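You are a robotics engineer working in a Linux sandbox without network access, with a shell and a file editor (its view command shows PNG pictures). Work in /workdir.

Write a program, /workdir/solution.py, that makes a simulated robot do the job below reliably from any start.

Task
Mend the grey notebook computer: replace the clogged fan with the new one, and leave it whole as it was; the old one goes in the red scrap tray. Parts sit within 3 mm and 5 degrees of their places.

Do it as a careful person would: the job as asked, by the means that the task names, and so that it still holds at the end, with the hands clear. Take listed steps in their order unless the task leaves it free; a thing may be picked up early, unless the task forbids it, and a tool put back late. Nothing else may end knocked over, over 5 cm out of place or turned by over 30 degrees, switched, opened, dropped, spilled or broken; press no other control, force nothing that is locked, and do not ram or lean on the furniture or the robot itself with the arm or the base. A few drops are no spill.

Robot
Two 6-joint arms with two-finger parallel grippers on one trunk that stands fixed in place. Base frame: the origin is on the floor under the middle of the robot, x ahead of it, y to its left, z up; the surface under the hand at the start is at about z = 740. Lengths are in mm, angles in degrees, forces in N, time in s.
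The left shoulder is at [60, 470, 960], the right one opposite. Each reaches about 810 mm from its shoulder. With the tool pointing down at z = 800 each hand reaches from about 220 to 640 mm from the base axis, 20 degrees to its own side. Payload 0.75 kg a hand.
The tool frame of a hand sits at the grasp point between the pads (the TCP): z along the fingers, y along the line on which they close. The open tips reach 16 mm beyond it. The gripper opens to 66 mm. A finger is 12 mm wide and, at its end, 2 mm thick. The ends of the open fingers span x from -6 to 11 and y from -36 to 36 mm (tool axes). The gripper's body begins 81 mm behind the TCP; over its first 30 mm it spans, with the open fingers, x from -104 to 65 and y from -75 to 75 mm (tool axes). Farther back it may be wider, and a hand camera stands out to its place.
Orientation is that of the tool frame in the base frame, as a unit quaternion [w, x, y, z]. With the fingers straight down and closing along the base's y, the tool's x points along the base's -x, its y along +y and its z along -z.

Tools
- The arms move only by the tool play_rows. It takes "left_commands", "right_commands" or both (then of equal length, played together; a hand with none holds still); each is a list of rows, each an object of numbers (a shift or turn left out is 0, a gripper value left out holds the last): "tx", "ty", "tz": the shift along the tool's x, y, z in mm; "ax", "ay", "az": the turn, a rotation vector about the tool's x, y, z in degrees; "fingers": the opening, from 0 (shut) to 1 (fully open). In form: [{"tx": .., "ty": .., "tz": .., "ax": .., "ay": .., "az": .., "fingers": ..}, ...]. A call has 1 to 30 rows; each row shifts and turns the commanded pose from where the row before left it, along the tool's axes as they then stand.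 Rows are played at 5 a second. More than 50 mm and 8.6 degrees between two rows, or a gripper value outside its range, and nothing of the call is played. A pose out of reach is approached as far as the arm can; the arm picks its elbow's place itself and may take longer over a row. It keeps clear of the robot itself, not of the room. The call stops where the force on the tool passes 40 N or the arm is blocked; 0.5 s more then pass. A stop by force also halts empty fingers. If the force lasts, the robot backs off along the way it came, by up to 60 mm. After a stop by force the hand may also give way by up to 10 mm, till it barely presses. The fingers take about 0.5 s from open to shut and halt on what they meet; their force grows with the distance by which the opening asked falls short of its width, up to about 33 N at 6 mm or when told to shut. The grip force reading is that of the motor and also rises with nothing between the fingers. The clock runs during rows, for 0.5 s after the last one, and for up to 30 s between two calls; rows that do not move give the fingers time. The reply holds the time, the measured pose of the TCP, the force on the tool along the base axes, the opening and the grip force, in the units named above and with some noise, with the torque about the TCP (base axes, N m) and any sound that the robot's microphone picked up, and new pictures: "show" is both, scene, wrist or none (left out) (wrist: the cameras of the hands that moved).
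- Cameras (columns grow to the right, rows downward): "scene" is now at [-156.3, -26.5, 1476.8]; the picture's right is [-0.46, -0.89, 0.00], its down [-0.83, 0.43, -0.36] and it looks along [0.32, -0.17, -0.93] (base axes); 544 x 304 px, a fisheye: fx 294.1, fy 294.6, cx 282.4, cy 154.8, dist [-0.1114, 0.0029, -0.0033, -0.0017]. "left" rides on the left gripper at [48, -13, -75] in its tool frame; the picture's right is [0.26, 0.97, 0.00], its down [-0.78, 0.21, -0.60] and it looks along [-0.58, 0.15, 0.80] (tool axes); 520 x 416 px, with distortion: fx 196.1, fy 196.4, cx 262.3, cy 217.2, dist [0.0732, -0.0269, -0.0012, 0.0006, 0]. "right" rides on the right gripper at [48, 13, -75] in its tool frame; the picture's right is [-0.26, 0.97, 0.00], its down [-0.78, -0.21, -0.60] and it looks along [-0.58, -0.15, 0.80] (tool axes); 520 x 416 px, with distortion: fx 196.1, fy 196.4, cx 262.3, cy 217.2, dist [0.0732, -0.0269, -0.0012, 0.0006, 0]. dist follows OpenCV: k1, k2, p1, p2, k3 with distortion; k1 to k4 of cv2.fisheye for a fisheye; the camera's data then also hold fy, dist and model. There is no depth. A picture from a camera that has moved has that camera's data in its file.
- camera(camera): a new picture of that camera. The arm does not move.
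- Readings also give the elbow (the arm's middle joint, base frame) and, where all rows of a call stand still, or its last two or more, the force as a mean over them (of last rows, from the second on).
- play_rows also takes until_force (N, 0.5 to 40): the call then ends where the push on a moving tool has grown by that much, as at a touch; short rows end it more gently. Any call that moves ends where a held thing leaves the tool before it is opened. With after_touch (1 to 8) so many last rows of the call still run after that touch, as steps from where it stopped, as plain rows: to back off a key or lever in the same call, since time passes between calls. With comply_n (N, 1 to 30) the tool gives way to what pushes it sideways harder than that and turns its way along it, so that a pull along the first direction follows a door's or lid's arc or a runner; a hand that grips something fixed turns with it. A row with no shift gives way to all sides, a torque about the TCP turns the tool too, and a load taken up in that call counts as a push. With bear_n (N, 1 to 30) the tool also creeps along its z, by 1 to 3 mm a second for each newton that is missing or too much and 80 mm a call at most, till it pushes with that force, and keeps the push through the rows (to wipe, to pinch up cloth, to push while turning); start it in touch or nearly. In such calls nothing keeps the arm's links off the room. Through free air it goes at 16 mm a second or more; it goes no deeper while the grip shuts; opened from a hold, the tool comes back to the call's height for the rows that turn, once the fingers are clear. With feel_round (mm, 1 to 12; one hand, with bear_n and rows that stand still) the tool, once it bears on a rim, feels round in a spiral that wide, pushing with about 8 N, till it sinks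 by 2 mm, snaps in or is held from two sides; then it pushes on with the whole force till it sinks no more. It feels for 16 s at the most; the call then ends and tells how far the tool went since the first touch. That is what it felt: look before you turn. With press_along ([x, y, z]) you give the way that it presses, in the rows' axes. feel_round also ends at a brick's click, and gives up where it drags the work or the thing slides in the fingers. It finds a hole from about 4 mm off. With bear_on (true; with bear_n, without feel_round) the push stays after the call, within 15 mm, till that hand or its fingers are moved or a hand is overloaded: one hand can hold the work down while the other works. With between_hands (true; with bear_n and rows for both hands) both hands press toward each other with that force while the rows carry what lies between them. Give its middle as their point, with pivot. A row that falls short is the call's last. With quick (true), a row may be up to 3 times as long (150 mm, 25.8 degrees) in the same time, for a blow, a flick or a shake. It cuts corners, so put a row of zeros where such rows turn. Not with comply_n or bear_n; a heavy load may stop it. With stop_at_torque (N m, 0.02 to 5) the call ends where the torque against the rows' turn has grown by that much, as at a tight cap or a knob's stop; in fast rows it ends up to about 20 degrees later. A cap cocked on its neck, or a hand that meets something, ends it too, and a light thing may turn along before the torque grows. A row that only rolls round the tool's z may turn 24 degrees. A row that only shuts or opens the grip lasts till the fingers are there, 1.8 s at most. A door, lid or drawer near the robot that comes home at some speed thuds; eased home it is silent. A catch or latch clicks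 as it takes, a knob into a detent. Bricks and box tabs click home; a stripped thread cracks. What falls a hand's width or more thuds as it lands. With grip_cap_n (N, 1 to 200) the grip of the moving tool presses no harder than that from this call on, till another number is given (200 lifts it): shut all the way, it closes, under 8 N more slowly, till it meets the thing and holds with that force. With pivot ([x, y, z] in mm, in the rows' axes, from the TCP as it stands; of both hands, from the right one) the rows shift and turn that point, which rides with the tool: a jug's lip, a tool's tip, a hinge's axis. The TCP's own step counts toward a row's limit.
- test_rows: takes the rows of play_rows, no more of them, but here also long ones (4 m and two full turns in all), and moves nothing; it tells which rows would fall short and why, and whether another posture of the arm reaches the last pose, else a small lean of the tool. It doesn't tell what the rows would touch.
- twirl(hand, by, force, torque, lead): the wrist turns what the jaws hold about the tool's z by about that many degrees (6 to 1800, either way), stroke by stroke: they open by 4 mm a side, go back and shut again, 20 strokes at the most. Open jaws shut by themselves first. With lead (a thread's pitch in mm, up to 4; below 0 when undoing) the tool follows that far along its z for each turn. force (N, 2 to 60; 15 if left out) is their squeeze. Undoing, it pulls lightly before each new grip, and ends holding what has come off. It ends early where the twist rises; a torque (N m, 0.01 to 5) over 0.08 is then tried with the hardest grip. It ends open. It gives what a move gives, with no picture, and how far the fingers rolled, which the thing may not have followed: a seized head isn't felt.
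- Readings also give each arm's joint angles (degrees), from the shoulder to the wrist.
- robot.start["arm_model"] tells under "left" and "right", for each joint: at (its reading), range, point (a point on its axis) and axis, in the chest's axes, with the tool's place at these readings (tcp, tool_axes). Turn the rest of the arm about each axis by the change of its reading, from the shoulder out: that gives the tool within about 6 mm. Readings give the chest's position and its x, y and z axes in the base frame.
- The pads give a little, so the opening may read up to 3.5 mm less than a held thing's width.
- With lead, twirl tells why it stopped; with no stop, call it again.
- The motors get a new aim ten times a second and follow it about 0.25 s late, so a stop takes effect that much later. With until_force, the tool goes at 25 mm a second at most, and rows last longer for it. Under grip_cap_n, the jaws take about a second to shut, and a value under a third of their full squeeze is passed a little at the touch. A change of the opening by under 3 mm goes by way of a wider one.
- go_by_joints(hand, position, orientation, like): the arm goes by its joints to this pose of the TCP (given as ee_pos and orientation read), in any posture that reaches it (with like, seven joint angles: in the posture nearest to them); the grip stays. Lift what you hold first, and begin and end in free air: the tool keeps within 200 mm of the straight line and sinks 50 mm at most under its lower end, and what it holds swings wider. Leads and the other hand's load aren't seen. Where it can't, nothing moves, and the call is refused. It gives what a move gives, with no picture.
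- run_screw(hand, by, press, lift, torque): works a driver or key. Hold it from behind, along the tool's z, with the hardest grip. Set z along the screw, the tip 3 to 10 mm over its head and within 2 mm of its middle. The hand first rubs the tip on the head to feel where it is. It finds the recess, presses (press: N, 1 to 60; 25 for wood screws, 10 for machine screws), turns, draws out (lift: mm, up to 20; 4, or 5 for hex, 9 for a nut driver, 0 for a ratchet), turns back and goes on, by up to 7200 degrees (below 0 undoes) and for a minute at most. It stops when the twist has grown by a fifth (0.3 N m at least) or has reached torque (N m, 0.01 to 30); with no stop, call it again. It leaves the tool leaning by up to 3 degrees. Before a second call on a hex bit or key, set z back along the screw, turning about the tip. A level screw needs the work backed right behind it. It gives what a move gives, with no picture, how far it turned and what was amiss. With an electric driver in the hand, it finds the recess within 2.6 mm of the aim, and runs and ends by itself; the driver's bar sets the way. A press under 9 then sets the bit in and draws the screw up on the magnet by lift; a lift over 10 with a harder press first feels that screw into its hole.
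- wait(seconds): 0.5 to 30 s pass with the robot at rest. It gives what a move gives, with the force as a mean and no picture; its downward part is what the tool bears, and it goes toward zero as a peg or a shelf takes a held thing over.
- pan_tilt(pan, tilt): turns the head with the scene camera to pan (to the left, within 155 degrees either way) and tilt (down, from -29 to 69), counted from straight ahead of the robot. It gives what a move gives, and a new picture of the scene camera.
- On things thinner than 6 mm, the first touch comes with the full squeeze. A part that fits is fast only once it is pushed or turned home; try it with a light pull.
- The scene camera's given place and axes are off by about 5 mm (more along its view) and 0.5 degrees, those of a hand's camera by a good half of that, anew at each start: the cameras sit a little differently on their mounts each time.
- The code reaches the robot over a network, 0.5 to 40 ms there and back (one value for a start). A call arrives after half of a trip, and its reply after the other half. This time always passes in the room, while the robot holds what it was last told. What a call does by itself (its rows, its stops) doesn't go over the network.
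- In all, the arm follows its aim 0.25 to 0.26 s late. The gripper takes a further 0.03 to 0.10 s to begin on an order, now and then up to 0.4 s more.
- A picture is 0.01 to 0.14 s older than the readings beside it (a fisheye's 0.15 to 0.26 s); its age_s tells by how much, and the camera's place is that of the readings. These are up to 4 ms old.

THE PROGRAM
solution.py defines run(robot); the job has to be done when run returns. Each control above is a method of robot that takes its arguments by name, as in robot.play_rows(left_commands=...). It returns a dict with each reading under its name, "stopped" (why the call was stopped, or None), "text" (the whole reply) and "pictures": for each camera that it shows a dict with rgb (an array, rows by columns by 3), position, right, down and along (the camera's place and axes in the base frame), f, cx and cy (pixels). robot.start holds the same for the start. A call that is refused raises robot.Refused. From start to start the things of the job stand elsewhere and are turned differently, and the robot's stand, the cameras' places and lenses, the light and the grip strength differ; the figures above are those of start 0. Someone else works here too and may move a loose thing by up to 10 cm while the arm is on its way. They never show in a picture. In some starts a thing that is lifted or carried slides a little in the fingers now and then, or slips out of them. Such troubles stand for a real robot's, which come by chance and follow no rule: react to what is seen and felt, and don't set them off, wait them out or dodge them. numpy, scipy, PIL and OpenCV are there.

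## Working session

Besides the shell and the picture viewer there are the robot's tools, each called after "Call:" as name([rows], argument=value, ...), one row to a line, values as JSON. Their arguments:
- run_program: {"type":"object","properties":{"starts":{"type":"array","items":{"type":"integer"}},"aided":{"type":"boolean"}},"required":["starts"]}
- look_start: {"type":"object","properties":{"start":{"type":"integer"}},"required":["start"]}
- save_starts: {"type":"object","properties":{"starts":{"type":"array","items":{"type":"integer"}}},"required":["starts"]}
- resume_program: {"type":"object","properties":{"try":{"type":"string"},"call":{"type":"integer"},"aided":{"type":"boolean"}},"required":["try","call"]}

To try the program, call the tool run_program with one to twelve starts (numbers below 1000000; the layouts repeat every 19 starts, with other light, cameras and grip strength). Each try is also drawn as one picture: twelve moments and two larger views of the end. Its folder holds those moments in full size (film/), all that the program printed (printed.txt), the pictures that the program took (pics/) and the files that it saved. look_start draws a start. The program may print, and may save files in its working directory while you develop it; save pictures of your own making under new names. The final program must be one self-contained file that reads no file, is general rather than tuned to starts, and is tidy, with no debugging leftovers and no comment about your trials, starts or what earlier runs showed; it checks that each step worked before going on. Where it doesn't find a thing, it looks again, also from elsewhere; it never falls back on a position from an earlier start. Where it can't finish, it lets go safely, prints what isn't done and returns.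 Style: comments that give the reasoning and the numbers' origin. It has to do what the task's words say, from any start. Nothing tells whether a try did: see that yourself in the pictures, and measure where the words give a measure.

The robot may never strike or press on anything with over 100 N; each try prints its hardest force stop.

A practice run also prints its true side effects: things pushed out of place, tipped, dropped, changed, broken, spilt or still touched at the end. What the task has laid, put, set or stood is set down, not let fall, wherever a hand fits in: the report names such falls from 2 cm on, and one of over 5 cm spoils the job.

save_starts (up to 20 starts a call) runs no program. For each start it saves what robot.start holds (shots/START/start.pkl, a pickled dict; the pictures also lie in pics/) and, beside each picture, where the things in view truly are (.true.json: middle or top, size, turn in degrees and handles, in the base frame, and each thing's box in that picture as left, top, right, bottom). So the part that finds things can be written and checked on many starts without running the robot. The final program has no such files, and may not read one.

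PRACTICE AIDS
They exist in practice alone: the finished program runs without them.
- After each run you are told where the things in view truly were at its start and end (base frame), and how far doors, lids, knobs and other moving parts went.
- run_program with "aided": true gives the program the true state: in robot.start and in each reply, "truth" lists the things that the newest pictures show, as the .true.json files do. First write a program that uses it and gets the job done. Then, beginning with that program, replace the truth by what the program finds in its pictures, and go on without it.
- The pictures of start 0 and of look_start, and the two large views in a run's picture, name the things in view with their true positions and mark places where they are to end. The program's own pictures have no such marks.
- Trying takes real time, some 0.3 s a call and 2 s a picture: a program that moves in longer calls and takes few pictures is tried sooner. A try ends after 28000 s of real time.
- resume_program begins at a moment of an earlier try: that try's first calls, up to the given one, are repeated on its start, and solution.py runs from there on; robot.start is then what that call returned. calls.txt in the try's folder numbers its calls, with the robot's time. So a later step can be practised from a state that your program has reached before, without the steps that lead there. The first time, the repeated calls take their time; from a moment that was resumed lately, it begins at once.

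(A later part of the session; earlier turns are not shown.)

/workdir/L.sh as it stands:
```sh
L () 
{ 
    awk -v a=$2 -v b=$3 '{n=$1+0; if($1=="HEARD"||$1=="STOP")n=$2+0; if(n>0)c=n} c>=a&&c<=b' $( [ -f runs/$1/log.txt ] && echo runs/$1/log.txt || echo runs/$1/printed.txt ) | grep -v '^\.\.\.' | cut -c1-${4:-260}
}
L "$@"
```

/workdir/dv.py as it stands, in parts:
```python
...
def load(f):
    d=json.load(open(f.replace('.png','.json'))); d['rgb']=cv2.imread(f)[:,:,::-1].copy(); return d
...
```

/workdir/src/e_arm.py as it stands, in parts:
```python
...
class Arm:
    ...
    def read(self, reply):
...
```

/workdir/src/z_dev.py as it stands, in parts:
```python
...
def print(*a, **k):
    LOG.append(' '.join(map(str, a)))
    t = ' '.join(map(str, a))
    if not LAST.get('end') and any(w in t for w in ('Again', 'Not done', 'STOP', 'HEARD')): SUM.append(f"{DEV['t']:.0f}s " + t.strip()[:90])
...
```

Call:
run_program(starts=[4,7,8,10,11,12,14,15,17,18,19,21], aided=true)

```text
start 4: the program ran to its end; ended at 422 s after 287 calls; force stops 0; side effects: none; picture: runs/015_start4/film.png
truly, at the start (base frame, mm): new fan middle [370.0, -79.0, 745.0], turned 122.0 degrees; service hatch middle [375.0, 100.0, 782.0], turned -90.0 degrees; red scrap tray top [410.0, -250.0, 744.0], turned -90.0 degrees; grey notebook computer middle [340.0, 175.0, 764.0], turned -90.0 degrees; red scrap tray middle [410.0, -250.0, 754.0], turned -90.0 degrees; leaflet middle [682.0, 209.0, 873.0], turned -95.0 degrees
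truly, at the end (base frame, mm): service hatch middle [375.0, 100.0, 782.0], turned -90.0 degrees; clogged fan middle [412.0, -250.0, 749.0], turned -89.0 degrees; red scrap tray top [410.0, -250.0, 744.0], turned -90.0 degrees; red scrap tray middle [410.0, -250.0, 754.0], turned -90.0 degrees; blue test mainboard middle [430.0, -730.0, 765.0], turned -90.0 degrees; grey notebook computer middle [340.0, 175.0, 764.0], turned -90.0 degrees; leaflet middle [682.0, 209.0, 873.0], turned -95.0 degrees
82s 27 pop | 118s 56 pop | 363s 244 snap | 406s 279 snap

start 7: the program ran to its end; ended at 409 s after 285 calls; force stops 0; side effects: none; picture: runs/015_start7/film.png
truly, at the start (base frame, mm): new fan middle [375.0, -108.0, 745.0], turned 153.0 degrees; service hatch middle [375.0, 100.0, 782.0], turned -90.0 degrees; red scrap tray top [410.0, -250.0, 744.0], turned -90.0 degrees; red scrap tray middle [410.0, -250.0, 754.0], turned -90.0 degrees; grey notebook computer middle [340.0, 175.0, 764.0], turned -90.0 degrees; leaflet middle [648.0, 157.0, 873.0], turned -98.0 degrees
truly, at the end (base frame, mm): service hatch middle [375.0, 100.0, 782.0], turned -90.0 degrees; clogged fan middle [410.0, -250.0, 749.0], turned -90.0 degrees; red scrap tray top [410.0, -250.0, 744.0], turned -90.0 degrees; red scrap tray middle [410.0, -250.0, 754.0], turned -90.0 degrees; blue test mainboard middle [430.0, -730.0, 765.0], turned -90.0 degrees; grey notebook computer middle [340.0, 175.0, 764.0], turned -90.0 degrees; leaflet middle [648.0, 157.0, 873.0], turned -98.0 degrees
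81s 26 pop | 116s 55 pop | 354s 244 snap | 393s 276 snap

start 8: the program ran to its end; ended at 408 s after 290 calls; force stops 0; side effects: none; picture: runs/015_start8/film.png
truly, at the start (base frame, mm): new fan middle [456.0, -211.0, 745.0], turned -45.0 degrees; service hatch middle [375.0, 0.0, 782.0], turned -90.0 degrees; red scrap tray top [410.0, -350.0, 744.0], turned -90.0 degrees; grey notebook computer middle [340.0, 75.0, 764.0], turned -90.0 degrees; red scrap tray middle [410.0, -350.0, 754.0], turned -90.0 degrees; leaflet middle [611.0, 110.0, 873.0], turned -86.0 degrees
truly, at the end (base frame, mm): service hatch middle [375.0, 0.0, 782.0], turned -90.0 degrees; clogged fan middle [411.0, -350.0, 749.0], turned -90.0 degrees; red scrap tray top [410.0, -350.0, 744.0], turned -90.0 degrees; red scrap tray middle [410.0, -350.0, 754.0], turned -90.0 degrees; blue test mainboard middle [430.0, -830.0, 765.0], turned -90.0 degrees; grey notebook computer middle [340.0, 75.0, 764.0], turned -90.0 degrees
83s 27 pop | 119s 58 pop | 213s STOP 132 stopped in row 3 (right hand): the held thing left the tool; the commanded pose i | 216s Again: the new fan slipped from the fingers | 349s 246 snap | 393s 283 snap

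start 10: the program ran to its end; ended at 404 s after 283 calls; force stops 0; side effects: none; picture: runs/015_start10/film.png
truly, at the start (base frame, mm): new fan middle [445.0, -37.0, 745.0], turned -28.0 degrees; service hatch middle [375.0, 150.0, 782.0], turned -90.0 degrees; red scrap tray top [410.0, -200.0, 744.0], turned -90.0 degrees; grey notebook computer middle [340.0, 225.0, 764.0], turned -90.0 degrees; red scrap tray middle [410.0, -200.0, 754.0], turned -90.0 degrees; leaflet middle [654.0, 108.0, 873.0], turned -85.0 degrees
truly, at the end (base frame, mm): service hatch middle [375.0, 150.0, 782.0], turned -90.0 degrees; clogged fan middle [412.0, -199.0, 749.0], turned -90.0 degrees; red scrap tray top [410.0, -200.0, 744.0], turned -90.0 degrees; blue test mainboard middle [430.0, -680.0, 765.0], turned -90.0 degrees; grey notebook computer middle [340.0, 225.0, 764.0], turned -90.0 degrees; red scrap tray middle [410.0, -200.0, 754.0], turned -90.0 degrees
83s 28 pop | 118s 58 pop | 348s 241 snap | 389s 276 snap

start 11: the program ran to its end; ended at 437 s after 312 calls; force stops 0; side effects: none; picture: runs/015_start11/film.png
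truly, at the start (base frame, mm): new fan middle [480.0, -38.0, 745.0], turned -162.0 degrees; service hatch middle [425.0, 150.0, 782.0], turned -90.0 degrees; red scrap tray top [460.0, -200.0, 744.0], turned -90.0 degrees; grey notebook computer middle [390.0, 225.0, 764.0], turned -90.0 degrees; red scrap tray middle [460.0, -200.0, 754.0], turned -90.0 degrees; leaflet middle [717.0, 188.0, 873.0], turned -94.0 degrees
truly, at the end (base frame, mm): service hatch middle [425.0, 150.0, 782.0], turned -90.0 degrees; clogged fan middle [463.0, -199.0, 749.0], turned -90.0 degrees; red scrap tray top [460.0, -200.0, 744.0], turned -90.0 degrees; grey notebook computer middle [390.0, 225.0, 764.0], turned -90.0 degrees; blue test mainboard middle [480.0, -680.0, 765.0], turned -90.0 degrees; red scrap tray middle [460.0, -200.0, 754.0], turned -90.0 degrees
81s 26 pop | 118s 57 pop | 212s STOP 131 stopped in row 8 (right hand): the held thing left the tool; the commanded pose i | 216s Again: the clogged fan slipped from the fingers | 383s 274 snap | 423s 307 snap

start 12: the program ran to its end; ended at 420 s after 305 calls; force stops 0; side effects: none; picture: runs/015_start12/film.png
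truly, at the start (base frame, mm): new fan middle [336.0, -156.0, 745.0], turned -77.0 degrees; service hatch middle [425.0, 50.0, 782.0], turned -90.0 degrees; red scrap tray top [460.0, -300.0, 744.0], turned -90.0 degrees; grey notebook computer middle [390.0, 125.0, 764.0], turned -90.0 degrees; red scrap tray middle [460.0, -300.0, 754.0], turned -90.0 degrees
truly, at the end (base frame, mm): service hatch middle [425.0, 50.0, 782.0], turned -90.0 degrees; clogged fan middle [461.0, -301.0, 749.0], turned -90.0 degrees; red scrap tray top [460.0, -300.0, 744.0], turned -90.0 degrees; red scrap tray middle [460.0, -300.0, 754.0], turned -90.0 degrees; grey notebook computer middle [390.0, 125.0, 764.0], turned -90.0 degrees; blue test mainboard middle [480.0, -780.0, 765.0], turned -90.0 degrees
83s 27 pop | 119s 57 pop | 362s 260 snap | 403s 295 snap

start 14: the program ran to its end; ended at 412 s after 283 calls; force stops 0; side effects: none; picture: runs/015_start14/film.png
truly, at the start (base frame, mm): new fan middle [303.0, -74.0, 745.0], turned 14.0 degrees; service hatch middle [375.0, 100.0, 782.0], turned -90.0 degrees; red scrap tray top [410.0, -250.0, 744.0], turned -90.0 degrees; red scrap tray middle [410.0, -250.0, 754.0], turned -90.0 degrees; grey notebook computer middle [340.0, 175.0, 764.0], turned -90.0 degrees; leaflet middle [660.0, 26.0, 873.0], turned -109.0 degrees
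truly, at the end (base frame, mm): service hatch middle [375.0, 100.0, 782.0], turned -90.0 degrees; clogged fan middle [410.0, -251.0, 749.0], turned -90.0 degrees; red scrap tray top [410.0, -250.0, 744.0], turned -90.0 degrees; red scrap tray middle [410.0, -250.0, 754.0], turned -90.0 degrees; blue test mainboard middle [430.0, -730.0, 765.0], turned -90.0 degrees; grey notebook computer middle [340.0, 175.0, 764.0], turned -90.0 degrees
83s 26 pop | 117s 55 pop | 357s 244 snap | 396s 275 snap

start 15: the program ran to its end; ended at 453 s after 303 calls; force stops 0; side effects: none; picture: runs/015_start15/film.png
truly, at the start (base frame, mm): new fan middle [514.0, -136.0, 745.0], turned 58.0 degrees; service hatch middle [475.0, 50.0, 782.0], turned -90.0 degrees; red scrap tray top [510.0, -300.0, 744.0], turned -90.0 degrees; grey notebook computer middle [440.0, 125.0, 764.0], turned -90.0 degrees; leaflet middle [721.0, 166.0, 873.0], turned -87.0 degrees; red scrap tray middle [510.0, -300.0, 754.0], turned -90.0 degrees
truly, at the end (base frame, mm): service hatch middle [475.0, 50.0, 782.0], turned -90.0 degrees; clogged fan middle [511.0, -300.0, 749.0], turned -90.0 degrees; red scrap tray top [510.0, -300.0, 744.0], turned -90.0 degrees; red scrap tray middle [510.0, -300.0, 754.0], turned -90.0 degrees; grey notebook computer middle [440.0, 125.0, 764.0], turned -90.0 degrees; blue test mainboard middle [530.0, -780.0, 765.0], turned -90.0 degrees
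84s 28 pop | 122s 59 pop | 370s 250 snap | 385s Again: the service hatch is not where it was | 440s 298 snap

start 17: the program ran to its end; ended at 422 s after 300 calls; force stops 0; side effects: none; picture: runs/015_start17/film.png
truly, at the start (base frame, mm): new fan middle [472.0, -83.0, 745.0], turned 147.0 degrees; service hatch middle [425.0, 100.0, 782.0], turned -90.0 degrees; red scrap tray top [460.0, -250.0, 744.0], turned -90.0 degrees; grey notebook computer middle [390.0, 175.0, 764.0], turned -90.0 degrees; red scrap tray middle [460.0, -250.0, 754.0], turned -90.0 degrees; leaflet middle [722.0, 177.0, 873.0], turned -103.0 degrees
truly, at the end (base frame, mm): service hatch middle [425.0, 100.0, 782.0], turned -90.0 degrees; clogged fan middle [462.0, -249.0, 749.0], turned -90.0 degrees; red scrap tray top [460.0, -250.0, 744.0], turned -90.0 degrees; red scrap tray middle [460.0, -250.0, 754.0], turned -90.0 degrees; blue test mainboard middle [480.0, -730.0, 765.0], turned -90.0 degrees; grey notebook computer middle [390.0, 175.0, 764.0], turned -90.0 degrees
84s 29 pop | 122s 62 pop | 367s 259 snap | 405s 290 snap

start 18: the program ran to its end; ended at 455 s after 315 calls; force stops 0; side effects: none; picture: runs/015_start18/film.png
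truly, at the start (base frame, mm): new fan middle [517.0, -105.0, 745.0], turned -93.0 degrees; service hatch middle [475.0, 100.0, 782.0], turned -90.0 degrees; red scrap tray top [510.0, -250.0, 744.0], turned -90.0 degrees; red scrap tray middle [510.0, -250.0, 754.0], turned -90.0 degrees; grey notebook computer middle [440.0, 175.0, 764.0], turned -90.0 degrees
truly, at the end (base frame, mm): service hatch middle [475.0, 100.0, 782.0], turned -90.0 degrees; clogged fan middle [511.0, -249.0, 749.0], turned -90.0 degrees; red scrap tray top [510.0, -250.0, 744.0], turned -90.0 degrees; red scrap tray middle [510.0, -250.0, 754.0], turned -90.0 degrees; grey notebook computer middle [440.0, 175.0, 764.0], turned -90.0 degrees; blue test mainboard middle [530.0, -730.0, 765.0], turned -90.0 degrees
83s 27 pop | 119s 57 pop | 376s 262 snap | 393s Again: the service hatch is not where it was | 440s 308 snap

start 19: the program ran to its end; ended at 454 s after 317 calls; force stops 0; side effects: none; picture: runs/015_start19/film.png
truly, at the start (base frame, mm): new fan middle [321.0, -67.0, 745.0], turned 34.0 degrees; service hatch middle [375.0, 100.0, 782.0], turned -90.0 degrees; red scrap tray top [410.0, -250.0, 744.0], turned -90.0 degrees; grey notebook computer middle [340.0, 175.0, 764.0], turned -90.0 degrees; leaflet middle [657.0, 106.0, 873.0], turned -75.0 degrees; red scrap tray middle [410.0, -250.0, 754.0], turned -90.0 degrees
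truly, at the end (base frame, mm): service hatch middle [375.0, 100.0, 782.0], turned -90.0 degrees; clogged fan middle [411.0, -250.0, 749.0], turned -90.0 degrees; red scrap tray top [410.0, -250.0, 744.0], turned -90.0 degrees; red scrap tray middle [410.0, -250.0, 754.0], turned -90.0 degrees; blue test mainboard middle [430.0, -730.0, 765.0], turned -90.0 degrees; grey notebook computer middle [340.0, 175.0, 764.0], turned -90.0 degrees
81s 26 pop | 118s 58 pop | 252s STOP 162 stopped in row 8 (right hand): the held thing left the tool; the commanded pose i | 257s Again: the new fan slipped from the fingers | 397s 276 snap | 438s 309 snap

start 21: the program ran to its end; ended at 360 s after 256 calls; force stops 0; side effects: none; picture: runs/015_start21/film.png
truly, at the start (base frame, mm): new fan middle [322.0, 44.0, 745.0], turned -168.0 degrees; service hatch middle [375.0, 200.0, 782.0], turned -90.0 degrees; red scrap tray top [410.0, -150.0, 744.0], turned -90.0 degrees; red scrap tray middle [410.0, -150.0, 754.0], turned -90.0 degrees; grey notebook computer middle [340.0, 275.0, 764.0], turned -90.0 degrees; leaflet middle [653.0, 164.0, 873.0], turned -79.0 degrees
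truly, at the end (base frame, mm): service hatch middle [375.0, 200.0, 782.0], turned -90.0 degrees; clogged fan middle [411.0, -149.0, 749.0], turned -90.0 degrees; red scrap tray top [410.0, -150.0, 744.0], turned -90.0 degrees; grey notebook computer middle [340.0, 275.0, 764.0], turned -90.0 degrees; blue test mainboard middle [430.0, -630.0, 765.0], turned -90.0 degrees; red scrap tray middle [410.0, -150.0, 754.0], turned -90.0 degrees; leaflet middle [653.0, 164.0, 873.0], turned -79.0 degrees
82s 27 pop | 117s 57 pop | 308s 217 snap | 346s 250 snap
```

```bash
cd /workdir; ./L.sh 015_start8 128 150 200; echo; ./L.sh 015_start11 126 145 200; echo; ./L.sh 015_start19 156 178 200; grep -h "left the tool" runs/015_start8/log.txt; cat runs/015_start8/printed.txt | tail -5 | cut -c1-300
```

```text
 129   208s   lower right False end [-0.2 -0.3 -0.8] rot [ 0.1  0.1 -0. ] | (-0.9 -0.9 10.3 -3) (-0.5 -0.4 6.7 2) (-1.3 -0.8 3.7 3) (-0.2 -0.3 -0.8 2)
 130   210s   fingers right 0 -> 52.9
 131   212s LAY right new fan [280.5  -1.6 778.    0.    0.   -0.3]
   STOP 132 stopped in row 3 (right hand): the held thing left the tool; the commanded pose is now the measured one
Again: the new fan slipped from the fingers
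 139   221s  look#18 right [ 461.7 -209.8  833.5] share 0.00 n 6 UNSURE [-0.47  0.29 -0.38 -0.38  1.26  2.08]
 139   221s   see new fan True share 0.97 n 114 [est-true [-0.1 -0.5  1.6] yaw 0.4 tilt 0.9/0 true(nb) [ 118. -285.  -33.]]
 146   227s TAKE right new fan at [ 457.3 -212.9  741.1    0.9    0.1   45.1] grip yaw 0 lean 0
 149   237s  look#19 right [ 461.6 -209.8  819.6] share 0.00 n 0 UNSURE [-0.47  0.29 -0.38 -0.38  1.26  2.08]
 149   237s   see new fan True share 0.97 n 114 [est-true [ 0.1 -1.7  1.1] yaw 0.6 tilt 1.7/0 true(nb) [ 118. -285.  -33.]]

 129   208s   lower right False end [-0.3 -0.7 -0.2] rot [-0.1  0.2 -0.2] | (-0.2 0.2 11.6 1) (-0.3 0.1 7.7 2) (-1.0 -0.6 4.2 2) (0.2 1.3 1.4 2) (-0.3 -0.7 -0.2 1)
 130   209s   fingers right 0 -> 52.9
   STOP 131 stopped in row 8 (right hand): the held thing left the tool; the commanded pose is now the measured one
Again: the clogged fan slipped from the fingers
 137   217s  look#18 right [289.5 -15.1 828.2] share 0.96 n 46 sure [-0.33 -0.28  0.03  1.35 -0.12  0.86]
 137   217s   see clogged fan True share 0.98 n 109 [est-true [-0.7 -0.9  2. ] yaw -0.0 tilt 0.7/0 true(nb) [-100. -235.  -33.]]
 139   217s TAKE right clogged fan at [290.2 -11.  741.5  -0.2   0.7  -0.9] grip yaw 0 lean 0
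 141   220s  look#19 right [294.7 -12.2 821.3] share 0.93 n 44 sure [-0.33 -0.31  0.07  1.37 -0.08  0.89]
 141   220s   see clogged fan True share 0.98 n 109 [est-true [-0.9 -1.   2.4] yaw 0.0 tilt 0.6/0 true(nb) [-100. -235.  -33.]]
 143   222s  look#20 right [294. -10. 781.] share 0.72 n 25 UNSURE [-0.33 -0.31  0.07  1.37 -0.08  0.89]
 143   222s   see clogged fan True share 0.97 n 109 [est-true [-0.3 -1.1  2.2] yaw -0.2 tilt 1.3/0 true(nb) [-100. -235.  -33.]]

 156   244s  look#21 right [322.1 -62.3 779.5] share 0.98 n 208 sure [-0.53  0.04 -0.59  1.63 -0.57  3.34]
 156   244s   see new fan True share 0.97 n 114 [est-true [ 2.2 -0.6  1.1] yaw -0.0 tilt 1.7/0 true(nb) [ -19. -242.  -33.]]
 160   248s   lower right False end [-0.2 -1.6  0.7] rot [-0.6 -0.2 -0.3] | (0.7 -0.3 12.8 2) (-0.1 -0.3 9.6 2) (0.4 -0.7 5.4 2) (-0.2 -1.6 0.7 2)
 161   250s   fingers right 0 -> 52.9
   STOP 162 stopped in row 8 (right hand): the held thing left the tool; the commanded pose is now the measured one
Again: the new fan slipped from the fingers
 170   265s  look#22 right [326.  -67.6 833.6] share 1.00 n 16 UNSURE [-0.53  0.04 -0.59  1.63 -0.57  3.34]
 170   265s   see new fan True share 0.98 n 114 [est-true [0.6 0.2 1.4] yaw 0.9 tilt 0.6/0 true(nb) [ -21. -244.  -33.]]
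 177   272s TAKE right new fan at [323.2 -67.5 740.9   0.7   0.  124.3] grip yaw 0 lean 0
   STOP 132 stopped in row 3 (right hand): the held thing left the tool; the commanded pose is now the measured one
83s 27 pop | 119s 58 pop | 213s STOP 132 stopped in row 3 (right hand): the held thing left the tool; the commanded pose i | 216s Again: the new fan slipped from the fingers | 349s 246 snap | 393s 283 snap
```

```bash
cd /workdir; cat > S.py <<'E'
# per-run summary from dev data: true place of each part when it was last seen, in the notebook's frame
import sys,glob,pickle,re,numpy as np
for d in sorted(glob.glob(f'runs/{sys.argv[1]}_*'),key=lambda x:int(x.split('start')[1])):
    D=pickle.load(open(d+'/data.pkl','rb')); T=D['truth']; out=[]
    log=open(d+'/log.txt').read()
    if T:
        n=T['grey notebook computer']['centre']
        for k in ('new fan','fan clamp','service hatch'):
            t=T[k]; out.append(f"{t['centre'][0]-n[0]:.0f},{t['centre'][1]-n[1]:.0f},{t['centre'][2]-778:.0f} y{t['yaw']:.0f} t{t['tilt']}")
    fmax=max(np.linalg.norm(m['w'][:3]) for m in D['moves']); fz=max(m['f'] for m in D['moves'])
    # descents per seating
    seats=[s.split('TAKE')[0].count('lower left') for s in log.split('SEAT')[1:]]
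    sl=[m for m in re.findall(r'held (\w+) ([a-z ]+) share (\S+) n \d+ \[([^\]]*)\]',log)]
    big=[f"{m[1][:5]}:{m[0][0]}{m[2]} "+','.join(m[3].split()[0:5:2]) for m in sl if m[0]=='False' or float(m[2])<.75 or max(abs(float(x)) for x in m[3].split())>3]
    print(d[5:],'|'.join(out),f'Fz {fz:.0f} F {fmax:.0f}',seats,big,log.strip().split('\n')[-1][:40])
E
python S.py 015
```

```text
015_start4 43,-75,-20 y-90 t0|27,-75,-9 y-90 t0|35,-75,4 y-90 t0 Fz 15 F 16 [1, 1, 1] [] Done.
015_start7 43,-75,-20 y-90 t0|27,-75,-9 y-90 t0|35,-75,4 y-90 t0 Fz 14 F 14 [1, 1, 1] ['clogg:T0.74 -0.3,-1.8,-1.7'] Done.
015_start8 43,-75,-20 y-90 t0|27,-75,-9 y-90 t0|35,-75,4 y-90 t0 Fz 14 F 18 [1, 1, 1] ['fan c:T0.88 0.6,2.1,-4.3', 'fan c:T0.73 0.7,-2.2,3.1', 'fan c:T0.72 0.1,0.4,0.9'] Done.
015_start10 43,-75,-20 y-90 t0|27,-75,-9 y-90 t0|35,-75,4 y-90 t0 Fz 12 F 15 [1, 1, 1] ['clogg:T0.71 -0.6,-2.9,-2.7'] Done.
015_start11 43,-76,-20 y-90 t0|27,-75,-9 y-90 t0|35,-75,4 y-90 t0 Fz 14 F 14 [1, 1, 1] ['servi:T0.97 2.2,4.3,-1.3', 'clogg:T0.97 0.6,3.3,1.5', 'new f:T0.97 1.,5.4,1.4', 'servi:T0.97 -0.3,4.6,-0.5'] Done.
015_start12 43,-75,-20 y-90 t0|27,-75,-9 y-90 t0|35,-75,4 y-90 t0 Fz 17 F 17 [1, 2, 1] [] Done.
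015_start14 43,-76,-20 y-90 t0|27,-75,-9 y-90 t0|35,-75,4 y-90 t0 Fz 15 F 15 [1, 1, 1] ['new f:T0.88 -0.4,4.3,1.'] Done.
015_start15 43,-76,-20 y-90 t0|27,-75,-9 y-90 t0|35,-75,4 y-90 t0 Fz 14 F 16 [1, 1, 1] [] Done.
015_start17 43,-76,-20 y-90 t0|27,-75,-9 y-90 t0|35,-75,4 y-90 t0 Fz 12 F 16 [1, 1, 1] [] Done.
015_start18 43,-75,-20 y-90 t0|27,-75,-9 y-90 t0|35,-75,4 y-90 t0 Fz 16 F 16 [1, 1, 1] ['fan c:T0.89 -0.9,1.,-3.7'] Done.
015_start19 43,-75,-20 y-90 t0|27,-75,-9 y-90 t0|35,-75,4 y-90 t0 Fz 17 F 17 [1, 1, 1] ['clogg:T0.97 0.3,3.6,2.3'] Done.
015_start21 44,-75,-20 y-90 t0|27,-75,-9 y-90 t0|35,-75,4 y-90 t0 Fz 18 F 18 [1, 1, 1] [] Done.
```

Call:
run_program(starts=[20,22,23,24,25,26,27,28,29,30,31,32], aided=true)

```text
start 20: the program ran to its end; ended at 440 s after 310 calls; force stops 0; side effects: none; picture: runs/016_start20/film.png
truly, at the start (base frame, mm): new fan middle [305.0, -166.0, 745.0], turned 157.0 degrees; service hatch middle [375.0, 50.0, 782.0], turned -90.0 degrees; red scrap tray top [410.0, -300.0, 744.0], turned -90.0 degrees; red scrap tray middle [410.0, -300.0, 754.0], turned -90.0 degrees; grey notebook computer middle [340.0, 125.0, 764.0], turned -90.0 degrees; leaflet middle [647.0, -54.0, 873.0], turned -75.0 degrees
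truly, at the end (base frame, mm): service hatch middle [375.0, 50.0, 782.0], turned -90.0 degrees; clogged fan middle [412.0, -300.0, 749.0], turned -91.0 degrees; red scrap tray top [410.0, -300.0, 744.0], turned -90.0 degrees; red scrap tray middle [410.0, -300.0, 754.0], turned -90.0 degrees; blue test mainboard middle [430.0, -780.0, 765.0], turned -90.0 degrees; wooden board rest middle [430.0, -780.0, 747.0], turned -90.0 degrees; grey notebook computer middle [340.0, 125.0, 764.0], turned -90.0 degrees
84s 31 pop | 121s 61 pop | 354s 250 snap | 384s STOP 271 stopped in row 13 (left hand): the held thing left the tool; the commanded pose i | 386s Again: the service hatch slipped from the fingers | 427s 304 snap

start 22: the program ran to its end; ended at 454 s after 324 calls; force stops 0; side effects: none; picture: runs/016_start22/film.png
truly, at the start (base frame, mm): new fan middle [274.0, -18.0, 745.0], turned 155.0 degrees; service hatch middle [375.0, 150.0, 782.0], turned -90.0 degrees; red scrap tray top [410.0, -200.0, 744.0], turned -90.0 degrees; grey notebook computer middle [340.0, 225.0, 764.0], turned -90.0 degrees; red scrap tray middle [410.0, -200.0, 754.0], turned -90.0 degrees; leaflet middle [686.0, 244.0, 873.0], turned -98.0 degrees
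truly, at the end (base frame, mm): service hatch middle [375.0, 150.0, 782.0], turned -90.0 degrees; clogged fan middle [411.0, -200.0, 749.0], turned -90.0 degrees; red scrap tray top [410.0, -200.0, 744.0], turned -90.0 degrees; blue test mainboard middle [430.0, -680.0, 765.0], turned -90.0 degrees; grey notebook computer middle [340.0, 225.0, 764.0], turned -90.0 degrees; red scrap tray middle [410.0, -200.0, 754.0], turned -90.0 degrees; leaflet middle [686.0, 244.0, 873.0], turned -98.0 degrees
80s 27 pop | 116s 57 pop | 287s Again: the fan clamp is not where it was | 392s 281 snap | 439s 317 snap

start 23: the program ran to its end; ended at 425 s after 288 calls; force stops 0; side effects: none; picture: runs/016_start23/film.png
truly, at the start (base frame, mm): new fan middle [370.0, -79.0, 745.0], turned 122.0 degrees; service hatch middle [375.0, 100.0, 782.0], turned -90.0 degrees; red scrap tray top [410.0, -250.0, 744.0], turned -90.0 degrees; grey notebook computer middle [340.0, 175.0, 764.0], turned -90.0 degrees; red scrap tray middle [410.0, -250.0, 754.0], turned -90.0 degrees; leaflet middle [682.0, 209.0, 873.0], turned -95.0 degrees
truly, at the end (base frame, mm): service hatch middle [375.0, 100.0, 782.0], turned -90.0 degrees; clogged fan middle [411.0, -250.0, 749.0], turned -90.0 degrees; red scrap tray top [410.0, -250.0, 744.0], turned -90.0 degrees; red scrap tray middle [410.0, -250.0, 754.0], turned -90.0 degrees; blue test mainboard middle [430.0, -730.0, 765.0], turned -90.0 degrees; grey notebook computer middle [340.0, 175.0, 764.0], turned -90.0 degrees; leaflet middle [682.0, 209.0, 873.0], turned -95.0 degrees
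80s 26 pop | 119s 59 pop | 364s 244 snap | 408s 280 snap

start 24: the program ran to its end; ended at 408 s after 295 calls; force stops 0; side effects: none; picture: runs/016_start24/film.png
truly, at the start (base frame, mm): new fan middle [238.0, -133.0, 745.0], turned -148.0 degrees; service hatch middle [375.0, 100.0, 782.0], turned -90.0 degrees; red scrap tray top [410.0, -250.0, 744.0], turned -90.0 degrees; grey notebook computer middle [340.0, 175.0, 764.0], turned -90.0 degrees; red scrap tray middle [410.0, -250.0, 754.0], turned -90.0 degrees; leaflet middle [677.0, 58.0, 873.0], turned -86.0 degrees
truly, at the end (base frame, mm): service hatch middle [375.0, 100.0, 782.0], turned -90.0 degrees; clogged fan middle [412.0, -249.0, 749.0], turned -90.0 degrees; red scrap tray top [410.0, -250.0, 744.0], turned -90.0 degrees; red scrap tray middle [410.0, -250.0, 754.0], turned -90.0 degrees; blue test mainboard middle [430.0, -730.0, 765.0], turned -90.0 degrees; grey notebook computer middle [340.0, 175.0, 764.0], turned -90.0 degrees
80s 27 pop | 115s 56 pop | 352s 254 snap | 392s 287 snap

start 25: the program ran to its end; ended at 368 s after 1398 calls; force stops 0; side effects: none; picture: runs/016_start25/film.png
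truly, at the start (base frame, mm): new fan middle [257.0, -189.0, 745.0], turned 36.0 degrees; service hatch middle [375.0, 0.0, 782.0], turned -90.0 degrees; red scrap tray top [410.0, -350.0, 744.0], turned -90.0 degrees; grey notebook computer middle [340.0, 75.0, 764.0], turned -90.0 degrees; red scrap tray middle [410.0, -350.0, 754.0], turned -90.0 degrees; leaflet middle [613.0, 46.0, 873.0], turned -80.0 degrees
truly, at the end (base frame, mm): new fan middle [210.0, -258.0, 745.0], turned 41.0 degrees; fan clamp middle [464.0, 324.0, 745.0], turned -90.0 degrees; service hatch middle [351.0, 380.0, 746.0], turned -90.0 degrees; clogged fan middle [410.0, -349.0, 749.0], turned -90.0 degrees; red scrap tray top [410.0, -350.0, 744.0], turned -90.0 degrees; red scrap tray middle [410.0, -350.0, 754.0], turned -90.0 degrees; blue test mainboard middle [430.0, -830.0, 765.0], turned -90.0 degrees; wooden board rest middle [430.0, -830.0, 747.0], turned -90.0 degrees; grey notebook computer middle [340.0, 75.0, 764.0], turned -90.0 degrees
81s 28 pop | 123s 59 pop | 209s Again: the new fan is not where it was | 231s Again: no hand can take the new fan where it lies | 252s Again: no hand can take the new fan where it lies | 273s Again: no hand can take the new fan where it lies | 294s Again: no hand can take the new fan where it lies | 315s Again: no hand can take the new fan where it lies | 336s Again: no hand can take the new fan where it lies | 357s Again: no hand can take the new fan where it lies | 357s Not done: fit the new fan; refit the fan clamp; refit the hatch

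start 26: the program ran to its end; ended at 467 s after 330 calls; force stops 0; side effects: none; picture: runs/016_start26/film.png
truly, at the start (base frame, mm): new fan middle [375.0, -108.0, 745.0], turned 153.0 degrees; service hatch middle [375.0, 100.0, 782.0], turned -90.0 degrees; red scrap tray top [410.0, -250.0, 744.0], turned -90.0 degrees; red scrap tray middle [410.0, -250.0, 754.0], turned -90.0 degrees; grey notebook computer middle [340.0, 175.0, 764.0], turned -90.0 degrees; leaflet middle [648.0, 157.0, 873.0], turned -98.0 degrees
truly, at the end (base frame, mm): service hatch middle [375.0, 100.0, 782.0], turned -90.0 degrees; clogged fan middle [412.0, -250.0, 749.0], turned -90.0 degrees; red scrap tray top [410.0, -250.0, 744.0], turned -90.0 degrees; red scrap tray middle [410.0, -250.0, 754.0], turned -90.0 degrees; blue test mainboard middle [430.0, -730.0, 765.0], turned -90.0 degrees; grey notebook computer middle [340.0, 175.0, 764.0], turned -90.0 degrees; leaflet middle [648.0, 157.0, 873.0], turned -98.0 degrees
78s 26 pop | 113s 55 pop | 347s Again: the fan clamp has slid too far in the fingers | 405s 287 snap | 452s 322 snap

start 27: the program ran to its end; ended at 439 s after 314 calls; force stops 0; side effects: none; picture: runs/016_start27/film.png
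truly, at the start (base frame, mm): new fan middle [456.0, -211.0, 745.0], turned -45.0 degrees; service hatch middle [375.0, 0.0, 782.0], turned -90.0 degrees; red scrap tray top [410.0, -350.0, 744.0], turned -90.0 degrees; grey notebook computer middle [340.0, 75.0, 764.0], turned -90.0 degrees; leaflet middle [611.0, 110.0, 873.0], turned -86.0 degrees; red scrap tray middle [410.0, -350.0, 754.0], turned -90.0 degrees
truly, at the end (base frame, mm): service hatch middle [375.0, 0.0, 782.0], turned -90.0 degrees; clogged fan middle [411.0, -351.0, 749.0], turned -90.0 degrees; red scrap tray top [410.0, -350.0, 744.0], turned -90.0 degrees; red scrap tray middle [410.0, -350.0, 754.0], turned -90.0 degrees; blue test mainboard middle [430.0, -830.0, 765.0], turned -90.0 degrees; grey notebook computer middle [340.0, 75.0, 764.0], turned -90.0 degrees
78s 25 pop | 114s 55 pop | 330s 231 snap | 333s 234 pop | 336s Again: the fan clamp does not sit fast in its place | 357s 252 snap | 359s 253 pop | 375s 270 snap | 422s 305 snap

start 28: the program ran to its end; ended at 413 s after 286 calls; force stops 0; side effects: none; picture: runs/016_start28/film.png
truly, at the start (base frame, mm): new fan middle [440.0, -62.0, 745.0], turned 12.0 degrees; service hatch middle [375.0, 150.0, 782.0], turned -90.0 degrees; red scrap tray top [410.0, -200.0, 744.0], turned -90.0 degrees; red scrap tray middle [410.0, -200.0, 754.0], turned -90.0 degrees; grey notebook computer middle [340.0, 225.0, 764.0], turned -90.0 degrees; leaflet middle [662.0, 131.0, 873.0], turned -100.0 degrees
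truly, at the end (base frame, mm): service hatch middle [375.0, 150.0, 782.0], turned -90.0 degrees; clogged fan middle [411.0, -201.0, 749.0], turned -90.0 degrees; red scrap tray top [410.0, -200.0, 744.0], turned -90.0 degrees; blue test mainboard middle [430.0, -680.0, 765.0], turned -90.0 degrees; grey notebook computer middle [340.0, 225.0, 764.0], turned -90.0 degrees; red scrap tray middle [410.0, -200.0, 754.0], turned -90.0 degrees
79s 26 pop | 114s 54 pop | 362s 250 snap | 399s 279 snap

start 29: the program ran to its end; ended at 415 s after 296 calls; force stops 0; side effects: none; picture: runs/016_start29/film.png
truly, at the start (base frame, mm): new fan middle [445.0, -37.0, 745.0], turned -28.0 degrees; service hatch middle [375.0, 150.0, 782.0], turned -90.0 degrees; red scrap tray top [410.0, -200.0, 744.0], turned -90.0 degrees; grey notebook computer middle [340.0, 225.0, 764.0], turned -90.0 degrees; red scrap tray middle [410.0, -200.0, 754.0], turned -90.0 degrees; leaflet middle [654.0, 108.0, 873.0], turned -85.0 degrees
truly, at the end (base frame, mm): service hatch middle [375.0, 150.0, 782.0], turned -90.0 degrees; clogged fan middle [412.0, -198.0, 749.0], turned -89.0 degrees; red scrap tray top [410.0, -200.0, 744.0], turned -90.0 degrees; blue test mainboard middle [430.0, -680.0, 765.0], turned -90.0 degrees; grey notebook computer middle [340.0, 225.0, 764.0], turned -90.0 degrees; red scrap tray middle [410.0, -200.0, 754.0], turned -90.0 degrees
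79s 26 pop | 113s 55 pop | 358s 252 snap | 399s 287 snap

start 30: the program ran to its end; ended at 457 s after 326 calls; force stops 0; side effects: none; picture: runs/016_start30/film.png
truly, at the start (base frame, mm): new fan middle [480.0, -38.0, 745.0], turned -162.0 degrees; service hatch middle [425.0, 150.0, 782.0], turned -90.0 degrees; red scrap tray top [460.0, -200.0, 744.0], turned -90.0 degrees; grey notebook computer middle [390.0, 225.0, 764.0], turned -90.0 degrees; red scrap tray middle [460.0, -200.0, 754.0], turned -90.0 degrees; leaflet middle [717.0, 188.0, 873.0], turned -94.0 degrees
truly, at the end (base frame, mm): service hatch middle [425.0, 150.0, 782.0], turned -90.0 degrees; clogged fan middle [464.0, -199.0, 749.0], turned -90.0 degrees; red scrap tray top [460.0, -200.0, 744.0], turned -90.0 degrees; grey notebook computer middle [390.0, 225.0, 764.0], turned -90.0 degrees; blue test mainboard middle [480.0, -680.0, 765.0], turned -90.0 degrees; red scrap tray middle [460.0, -200.0, 754.0], turned -90.0 degrees
79s 26 pop | 117s 57 pop | 352s 247 snap | 355s 250 pop | 359s Again: the fan clamp does not sit fast in its place | 395s 284 snap | 440s 318 snap

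start 31: the program ran to its end; ended at 433 s after 310 calls; force stops 0; side effects: none; picture: runs/016_start31/film.png
truly, at the start (base frame, mm): new fan middle [336.0, -156.0, 745.0], turned -77.0 degrees; service hatch middle [425.0, 50.0, 782.0], turned -90.0 degrees; red scrap tray top [460.0, -300.0, 744.0], turned -90.0 degrees; grey notebook computer middle [390.0, 125.0, 764.0], turned -90.0 degrees; red scrap tray middle [460.0, -300.0, 754.0], turned -90.0 degrees; leaflet middle [743.0, 95.0, 873.0], turned -81.0 degrees
truly, at the end (base frame, mm): service hatch middle [425.0, 50.0, 782.0], turned -90.0 degrees; clogged fan middle [462.0, -300.0, 749.0], turned -91.0 degrees; red scrap tray top [460.0, -300.0, 744.0], turned -90.0 degrees; red scrap tray middle [460.0, -300.0, 754.0], turned -90.0 degrees; grey notebook computer middle [390.0, 125.0, 764.0], turned -90.0 degrees; blue test mainboard middle [480.0, -780.0, 765.0], turned -90.0 degrees
80s 27 pop | 116s 56 pop | 202s STOP 121 stopped in row 11 (right hand): the held thing left the tool; the commanded pose  | 204s Again: the clogged fan slipped from the fingers | 375s 267 snap | 417s 302 snap

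start 32: the program ran to its end; ended at 413 s after 288 calls; force stops 0; side effects: none; picture: runs/016_start32/film.png
truly, at the start (base frame, mm): new fan middle [468.0, -79.0, 745.0], turned -5.0 degrees; service hatch middle [375.0, 100.0, 782.0], turned -90.0 degrees; red scrap tray top [410.0, -250.0, 744.0], turned -90.0 degrees; grey notebook computer middle [340.0, 175.0, 764.0], turned -90.0 degrees; leaflet middle [679.0, 120.0, 873.0], turned -103.0 degrees; red scrap tray middle [410.0, -250.0, 754.0], turned -90.0 degrees
truly, at the end (base frame, mm): service hatch middle [374.0, 100.0, 782.0], turned -90.0 degrees; clogged fan middle [410.0, -250.0, 749.0], turned -90.0 degrees; red scrap tray top [410.0, -250.0, 744.0], turned -90.0 degrees; red scrap tray middle [410.0, -250.0, 754.0], turned -90.0 degrees; blue test mainboard middle [430.0, -730.0, 765.0], turned -90.0 degrees; grey notebook computer middle [339.0, 175.0, 764.0], turned -90.0 degrees
80s 27 pop | 119s 59 pop | 353s 243 snap | 395s 278 snap
```

```bash
cd /workdir; python S.py 016; grep "test:" runs/016_start25/log.txt | cut -c1-140 | sed 's/[0-9]\+/N/g' | sort | uniq -c; ./L.sh 016_start25 126 150 200 | grep -v test; grep -n "test_rows" runs/016_start25/calls.txt | sed -n 30,31p | cut -c1-600
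```

```text
016_start20 43,-75,-20 y-90 t0|27,-75,-9 y-90 t0|35,-75,4 y-90 t0 Fz 14 F 15 [1, 1, 0, 1] ['clogg:T0.95 0.3,5.2,2.3', 'new f:T0.92 -0.7,5.6,1.2'] Done.
016_start22 43,-76,-20 y-90 t0|27,-75,-9 y-90 t0|35,-75,4 y-90 t0 Fz 15 F 15 [1, 2, 1] ['clogg:T0.96 -0.2,6.1,10.3'] Done.
016_start23 43,-75,-20 y-90 t0|27,-75,-9 y-90 t0|35,-75,4 y-90 t0 Fz 18 F 19 [1, 1, 1] [] Done.
016_start24 43,-76,-20 y-91 t0|27,-75,-9 y-90 t0|35,-75,4 y-90 t0 Fz 15 F 15 [1, 1, 1] ['servi:T0.97 -0.1,3.7,0.8', 'new f:T0.88 -0.3,4.6,0.5'] Done.
016_start25 -130,-333,-33 y41 t0|124,249,-33 y-90 t0|11,305,-32 y-90 t0 Fz 10 F 13 [] [] Not done: fit the new fan; refit the fan
016_start26 42,-75,-20 y-90 t0|27,-75,-9 y-90 t0|35,-75,4 y-90 t0 Fz 15 F 15 [1, 1, 1, 1] ['fan c:T0.86 1.,-3.9,2.9'] Done.
016_start27 43,-75,-20 y-90 t0|27,-75,-9 y-90 t0|35,-75,4 y-90 t0 Fz 16 F 20 [1, 2, 1, 1] [] Done.
016_start28 43,-75,-20 y-90 t0|27,-75,-9 y-89 t0|35,-75,4 y-90 t0 Fz 15 F 15 [1, 1, 1] [] Done.
016_start29 43,-75,-20 y-91 t0|27,-75,-9 y-89 t0|35,-75,4 y-90 t0 Fz 15 F 15 [1, 1, 1] ['servi:T1.00 -3.2,-0.8,0.7', 'new f:T0.93 0.6,5.6,-0.2'] Done.
016_start30 43,-75,-20 y-90 t0|27,-75,-9 y-90 t0|35,-75,4 y-90 t0 Fz 18 F 18 [1, 1, 1, 1] [] Done.
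016_start31 43,-75,-20 y-90 t0|27,-75,-9 y-90 t0|35,-75,4 y-90 t0 Fz 14 F 16 [1, 1, 1] ['new f:T0.92 -2.7,7.3,1.1'] Done.
016_start32 44,-76,-20 y-90 t0|27,-75,-9 y-90 t0|35,-75,4 y-90 t0 Fz 16 F 18 [1, 1, 1] ['servi:T0.99 3.2,-1.2,-0.4'] Done.
    368    test: right hand would fall short: row N (row N: the arm would meet the robot's body; short by N.N mm and N.N degr
    747    test: right hand would fall short: row N (row N: the arm would meet the robot's body; short by N.N mm and N.N degre
 126   224s  look#18 right [ 264.1 -182.7  831.5] share 0.92 n 25 UNSURE [-0.34  0.03 -0.44  0.74  1.45 -3.27]
 126   224s   see new fan False share 0.00 n 0 [est-true [49.6 70.2  1.4] yaw -5.7 tilt 0.0/0 true(nb) [-130. -333.  -33.]]
 128   227s  look#19 right [ 263.2 -191.5  906.6] share 0.99 n 87 sure [-0.37 -0.27 -0.17  0.44  1.63 -3.24]
 128   227s   see new fan True share 0.98 n 114 [est-true [-0.3 -1.   2.5] yaw 0.5 tilt 0.5/0 true(nb) [-130. -333.  -33.]]
Again: no hand can take the new fan where it lies
150:150 236.3 s test_rows
151:151 236.3 s test_rows
```

```bash
cd /workdir; ./L.sh 016_start26 228 250 250;echo;  ./L.sh 016_start27 222 236 330; echo; ./L.sh 016_start30 238 252 330
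```

```text
 231   337s   lower left True end [ 1.2 -0.1  1.3] rot [-0.1 -0.4  0. ] | (-1.3 0.2 12.1 2) (0.7 -0.4 8.8 2) (1.5 -0.1 5.3 1) (1.4 -0.3 3.1 3) (1.0 -0.1 1.3 5) (1.2 -0.1 1.3 9)
 232   338s   fingers left 0 -> 9.0
 233   340s SEAT fan clamp
 236   346s  look#31 left [366.5 108.3 816.2] share 1.00 n 150 sure [-1.45 -0.04  0.19  1.92  0.11  0.67]
 236   346s   held True fan clamp share 0.86 n 35 [ 1.   0.2 -3.9  0.2  2.9 -0. ] [est-true [ 0.2  0.5 -0.6] yaw 0.3 tilt 2.4/3 true(nb) [ 23. -73.  28.]]
 238   347s  look#32 left [369.3 104.6 795.7] share 0.99 n 125 sure [-1.39 -0.14  0.37  1.77 -0.03  0.73]
 238   347s   held True fan clamp share 0.83 n 35 [ 0.2 -0.3 -1.2  0.1  0.5 -0. ] [est-true [ 0.1 -0.1  0.8] yaw -0.1 tilt 0.9/1 true(nb) [ 26. -76.   7.]]
Again: the fan clamp has slid too far in the fingers
 242   353s LAY left fan clamp [283.2 100.2 778.    0.    0.    0.4]
 244   357s  look#33 left [279.6 107.3 812.8] share 1.00 n 192 sure [-1.57 -0.14  0.25  2.07  0.13  0.58]
 244   357s   held True fan clamp share 0.80 n 35 [-0.3  0.1  0.8 -0.1 -0.3  0.2] [est-true [ 0.3 -0.   0.1] yaw -0.2 tilt 0.5/1 true(nb) [-64. -72.  24.]]

 229   328s    press [368.    3.3 786.3] [ 1.5 -5.1  7.9]
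 230   329s    press [366.3   5.2 780. ] [ 2.3 -2.9  3.2]
   HEARD 231 snap
 233   332s    press [366.5   5.  779.3] [ 3.8 -5.2 16. ]
 233   332s   lower left True end [-0.8  1.1 -0.5] rot [ 0.3  0.4 -0. ] | (0.5 0.2 8.6 2) (1.2 -1.0 9.4 -3) (-0.4 0.5 7.3 -2) (-1.2 0.4 7.2 1) (-0.0 -1.4 7.0 2) (1.0 -1.0 6.8 4) (1.0 -0.9 6.7 7) (0.7 -0.6 6.5 8) (-1.0 1.3 0.2 3) (-1.0 1.3 -0.1 5) (-0.9 1.2 -0.4 7) (-0.8 1.1 -0.5 16)
   HEARD 234 pop
 234   333s    press [366.5   5.  779.3] [ 1.7 -3.2 10.5]
 234   333s    relax [366.5   5.  779.3] [ 3.8 -5.2 16. ] [ 1.7 -3.2 10.5]
 235   334s   fingers left 32 -> 31.6

 238   343s  look#32 left [420.  155.5 795.9] share 1.00 n 144 sure [-0.81  0.17 -0.35  0.12  0.77  0.43]
 238   343s   held True fan clamp share 0.95 n 37 [-0.  -0.1 -0.5 -0.2 -0.2  0.1] [est-true [0.3 0.3 0.7] yaw -0.0 tilt 0.2/1 true(nb) [ 28. -76.   7.]]
   HEARD 247 snap
 249   354s    press [419.3 155.7 780.2] [-2.1  3.1 17.3]
 249   354s   lower left True end [ 0.6 -0.5  1.1] rot [ 0.1  0.1 -0.2] | (-0.1 0.7 9.9 2) (0.8 -0.4 8.9 1) (-0.5 0.3 5.8 1) (-0.1 -0.0 5.2 2) (0.3 -0.2 4.2 1) (0.3 -0.2 2.6 1) (0.3 -0.3 2.3 2) (0.4 -0.5 1.3 5) (0.5 -0.5 1.3 8) (0.6 -0.5 1.1 17)
   HEARD 250 pop
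 250   355s    press [419.3 155.7 780.2] [-5.1  5.5 14. ]
 250   355s    relax [419.3 155.7 780.2] [-2.1  3.1 17.3] [-5.1  5.5 14. ]
 251   357s   fingers left 32 -> 32.2
```

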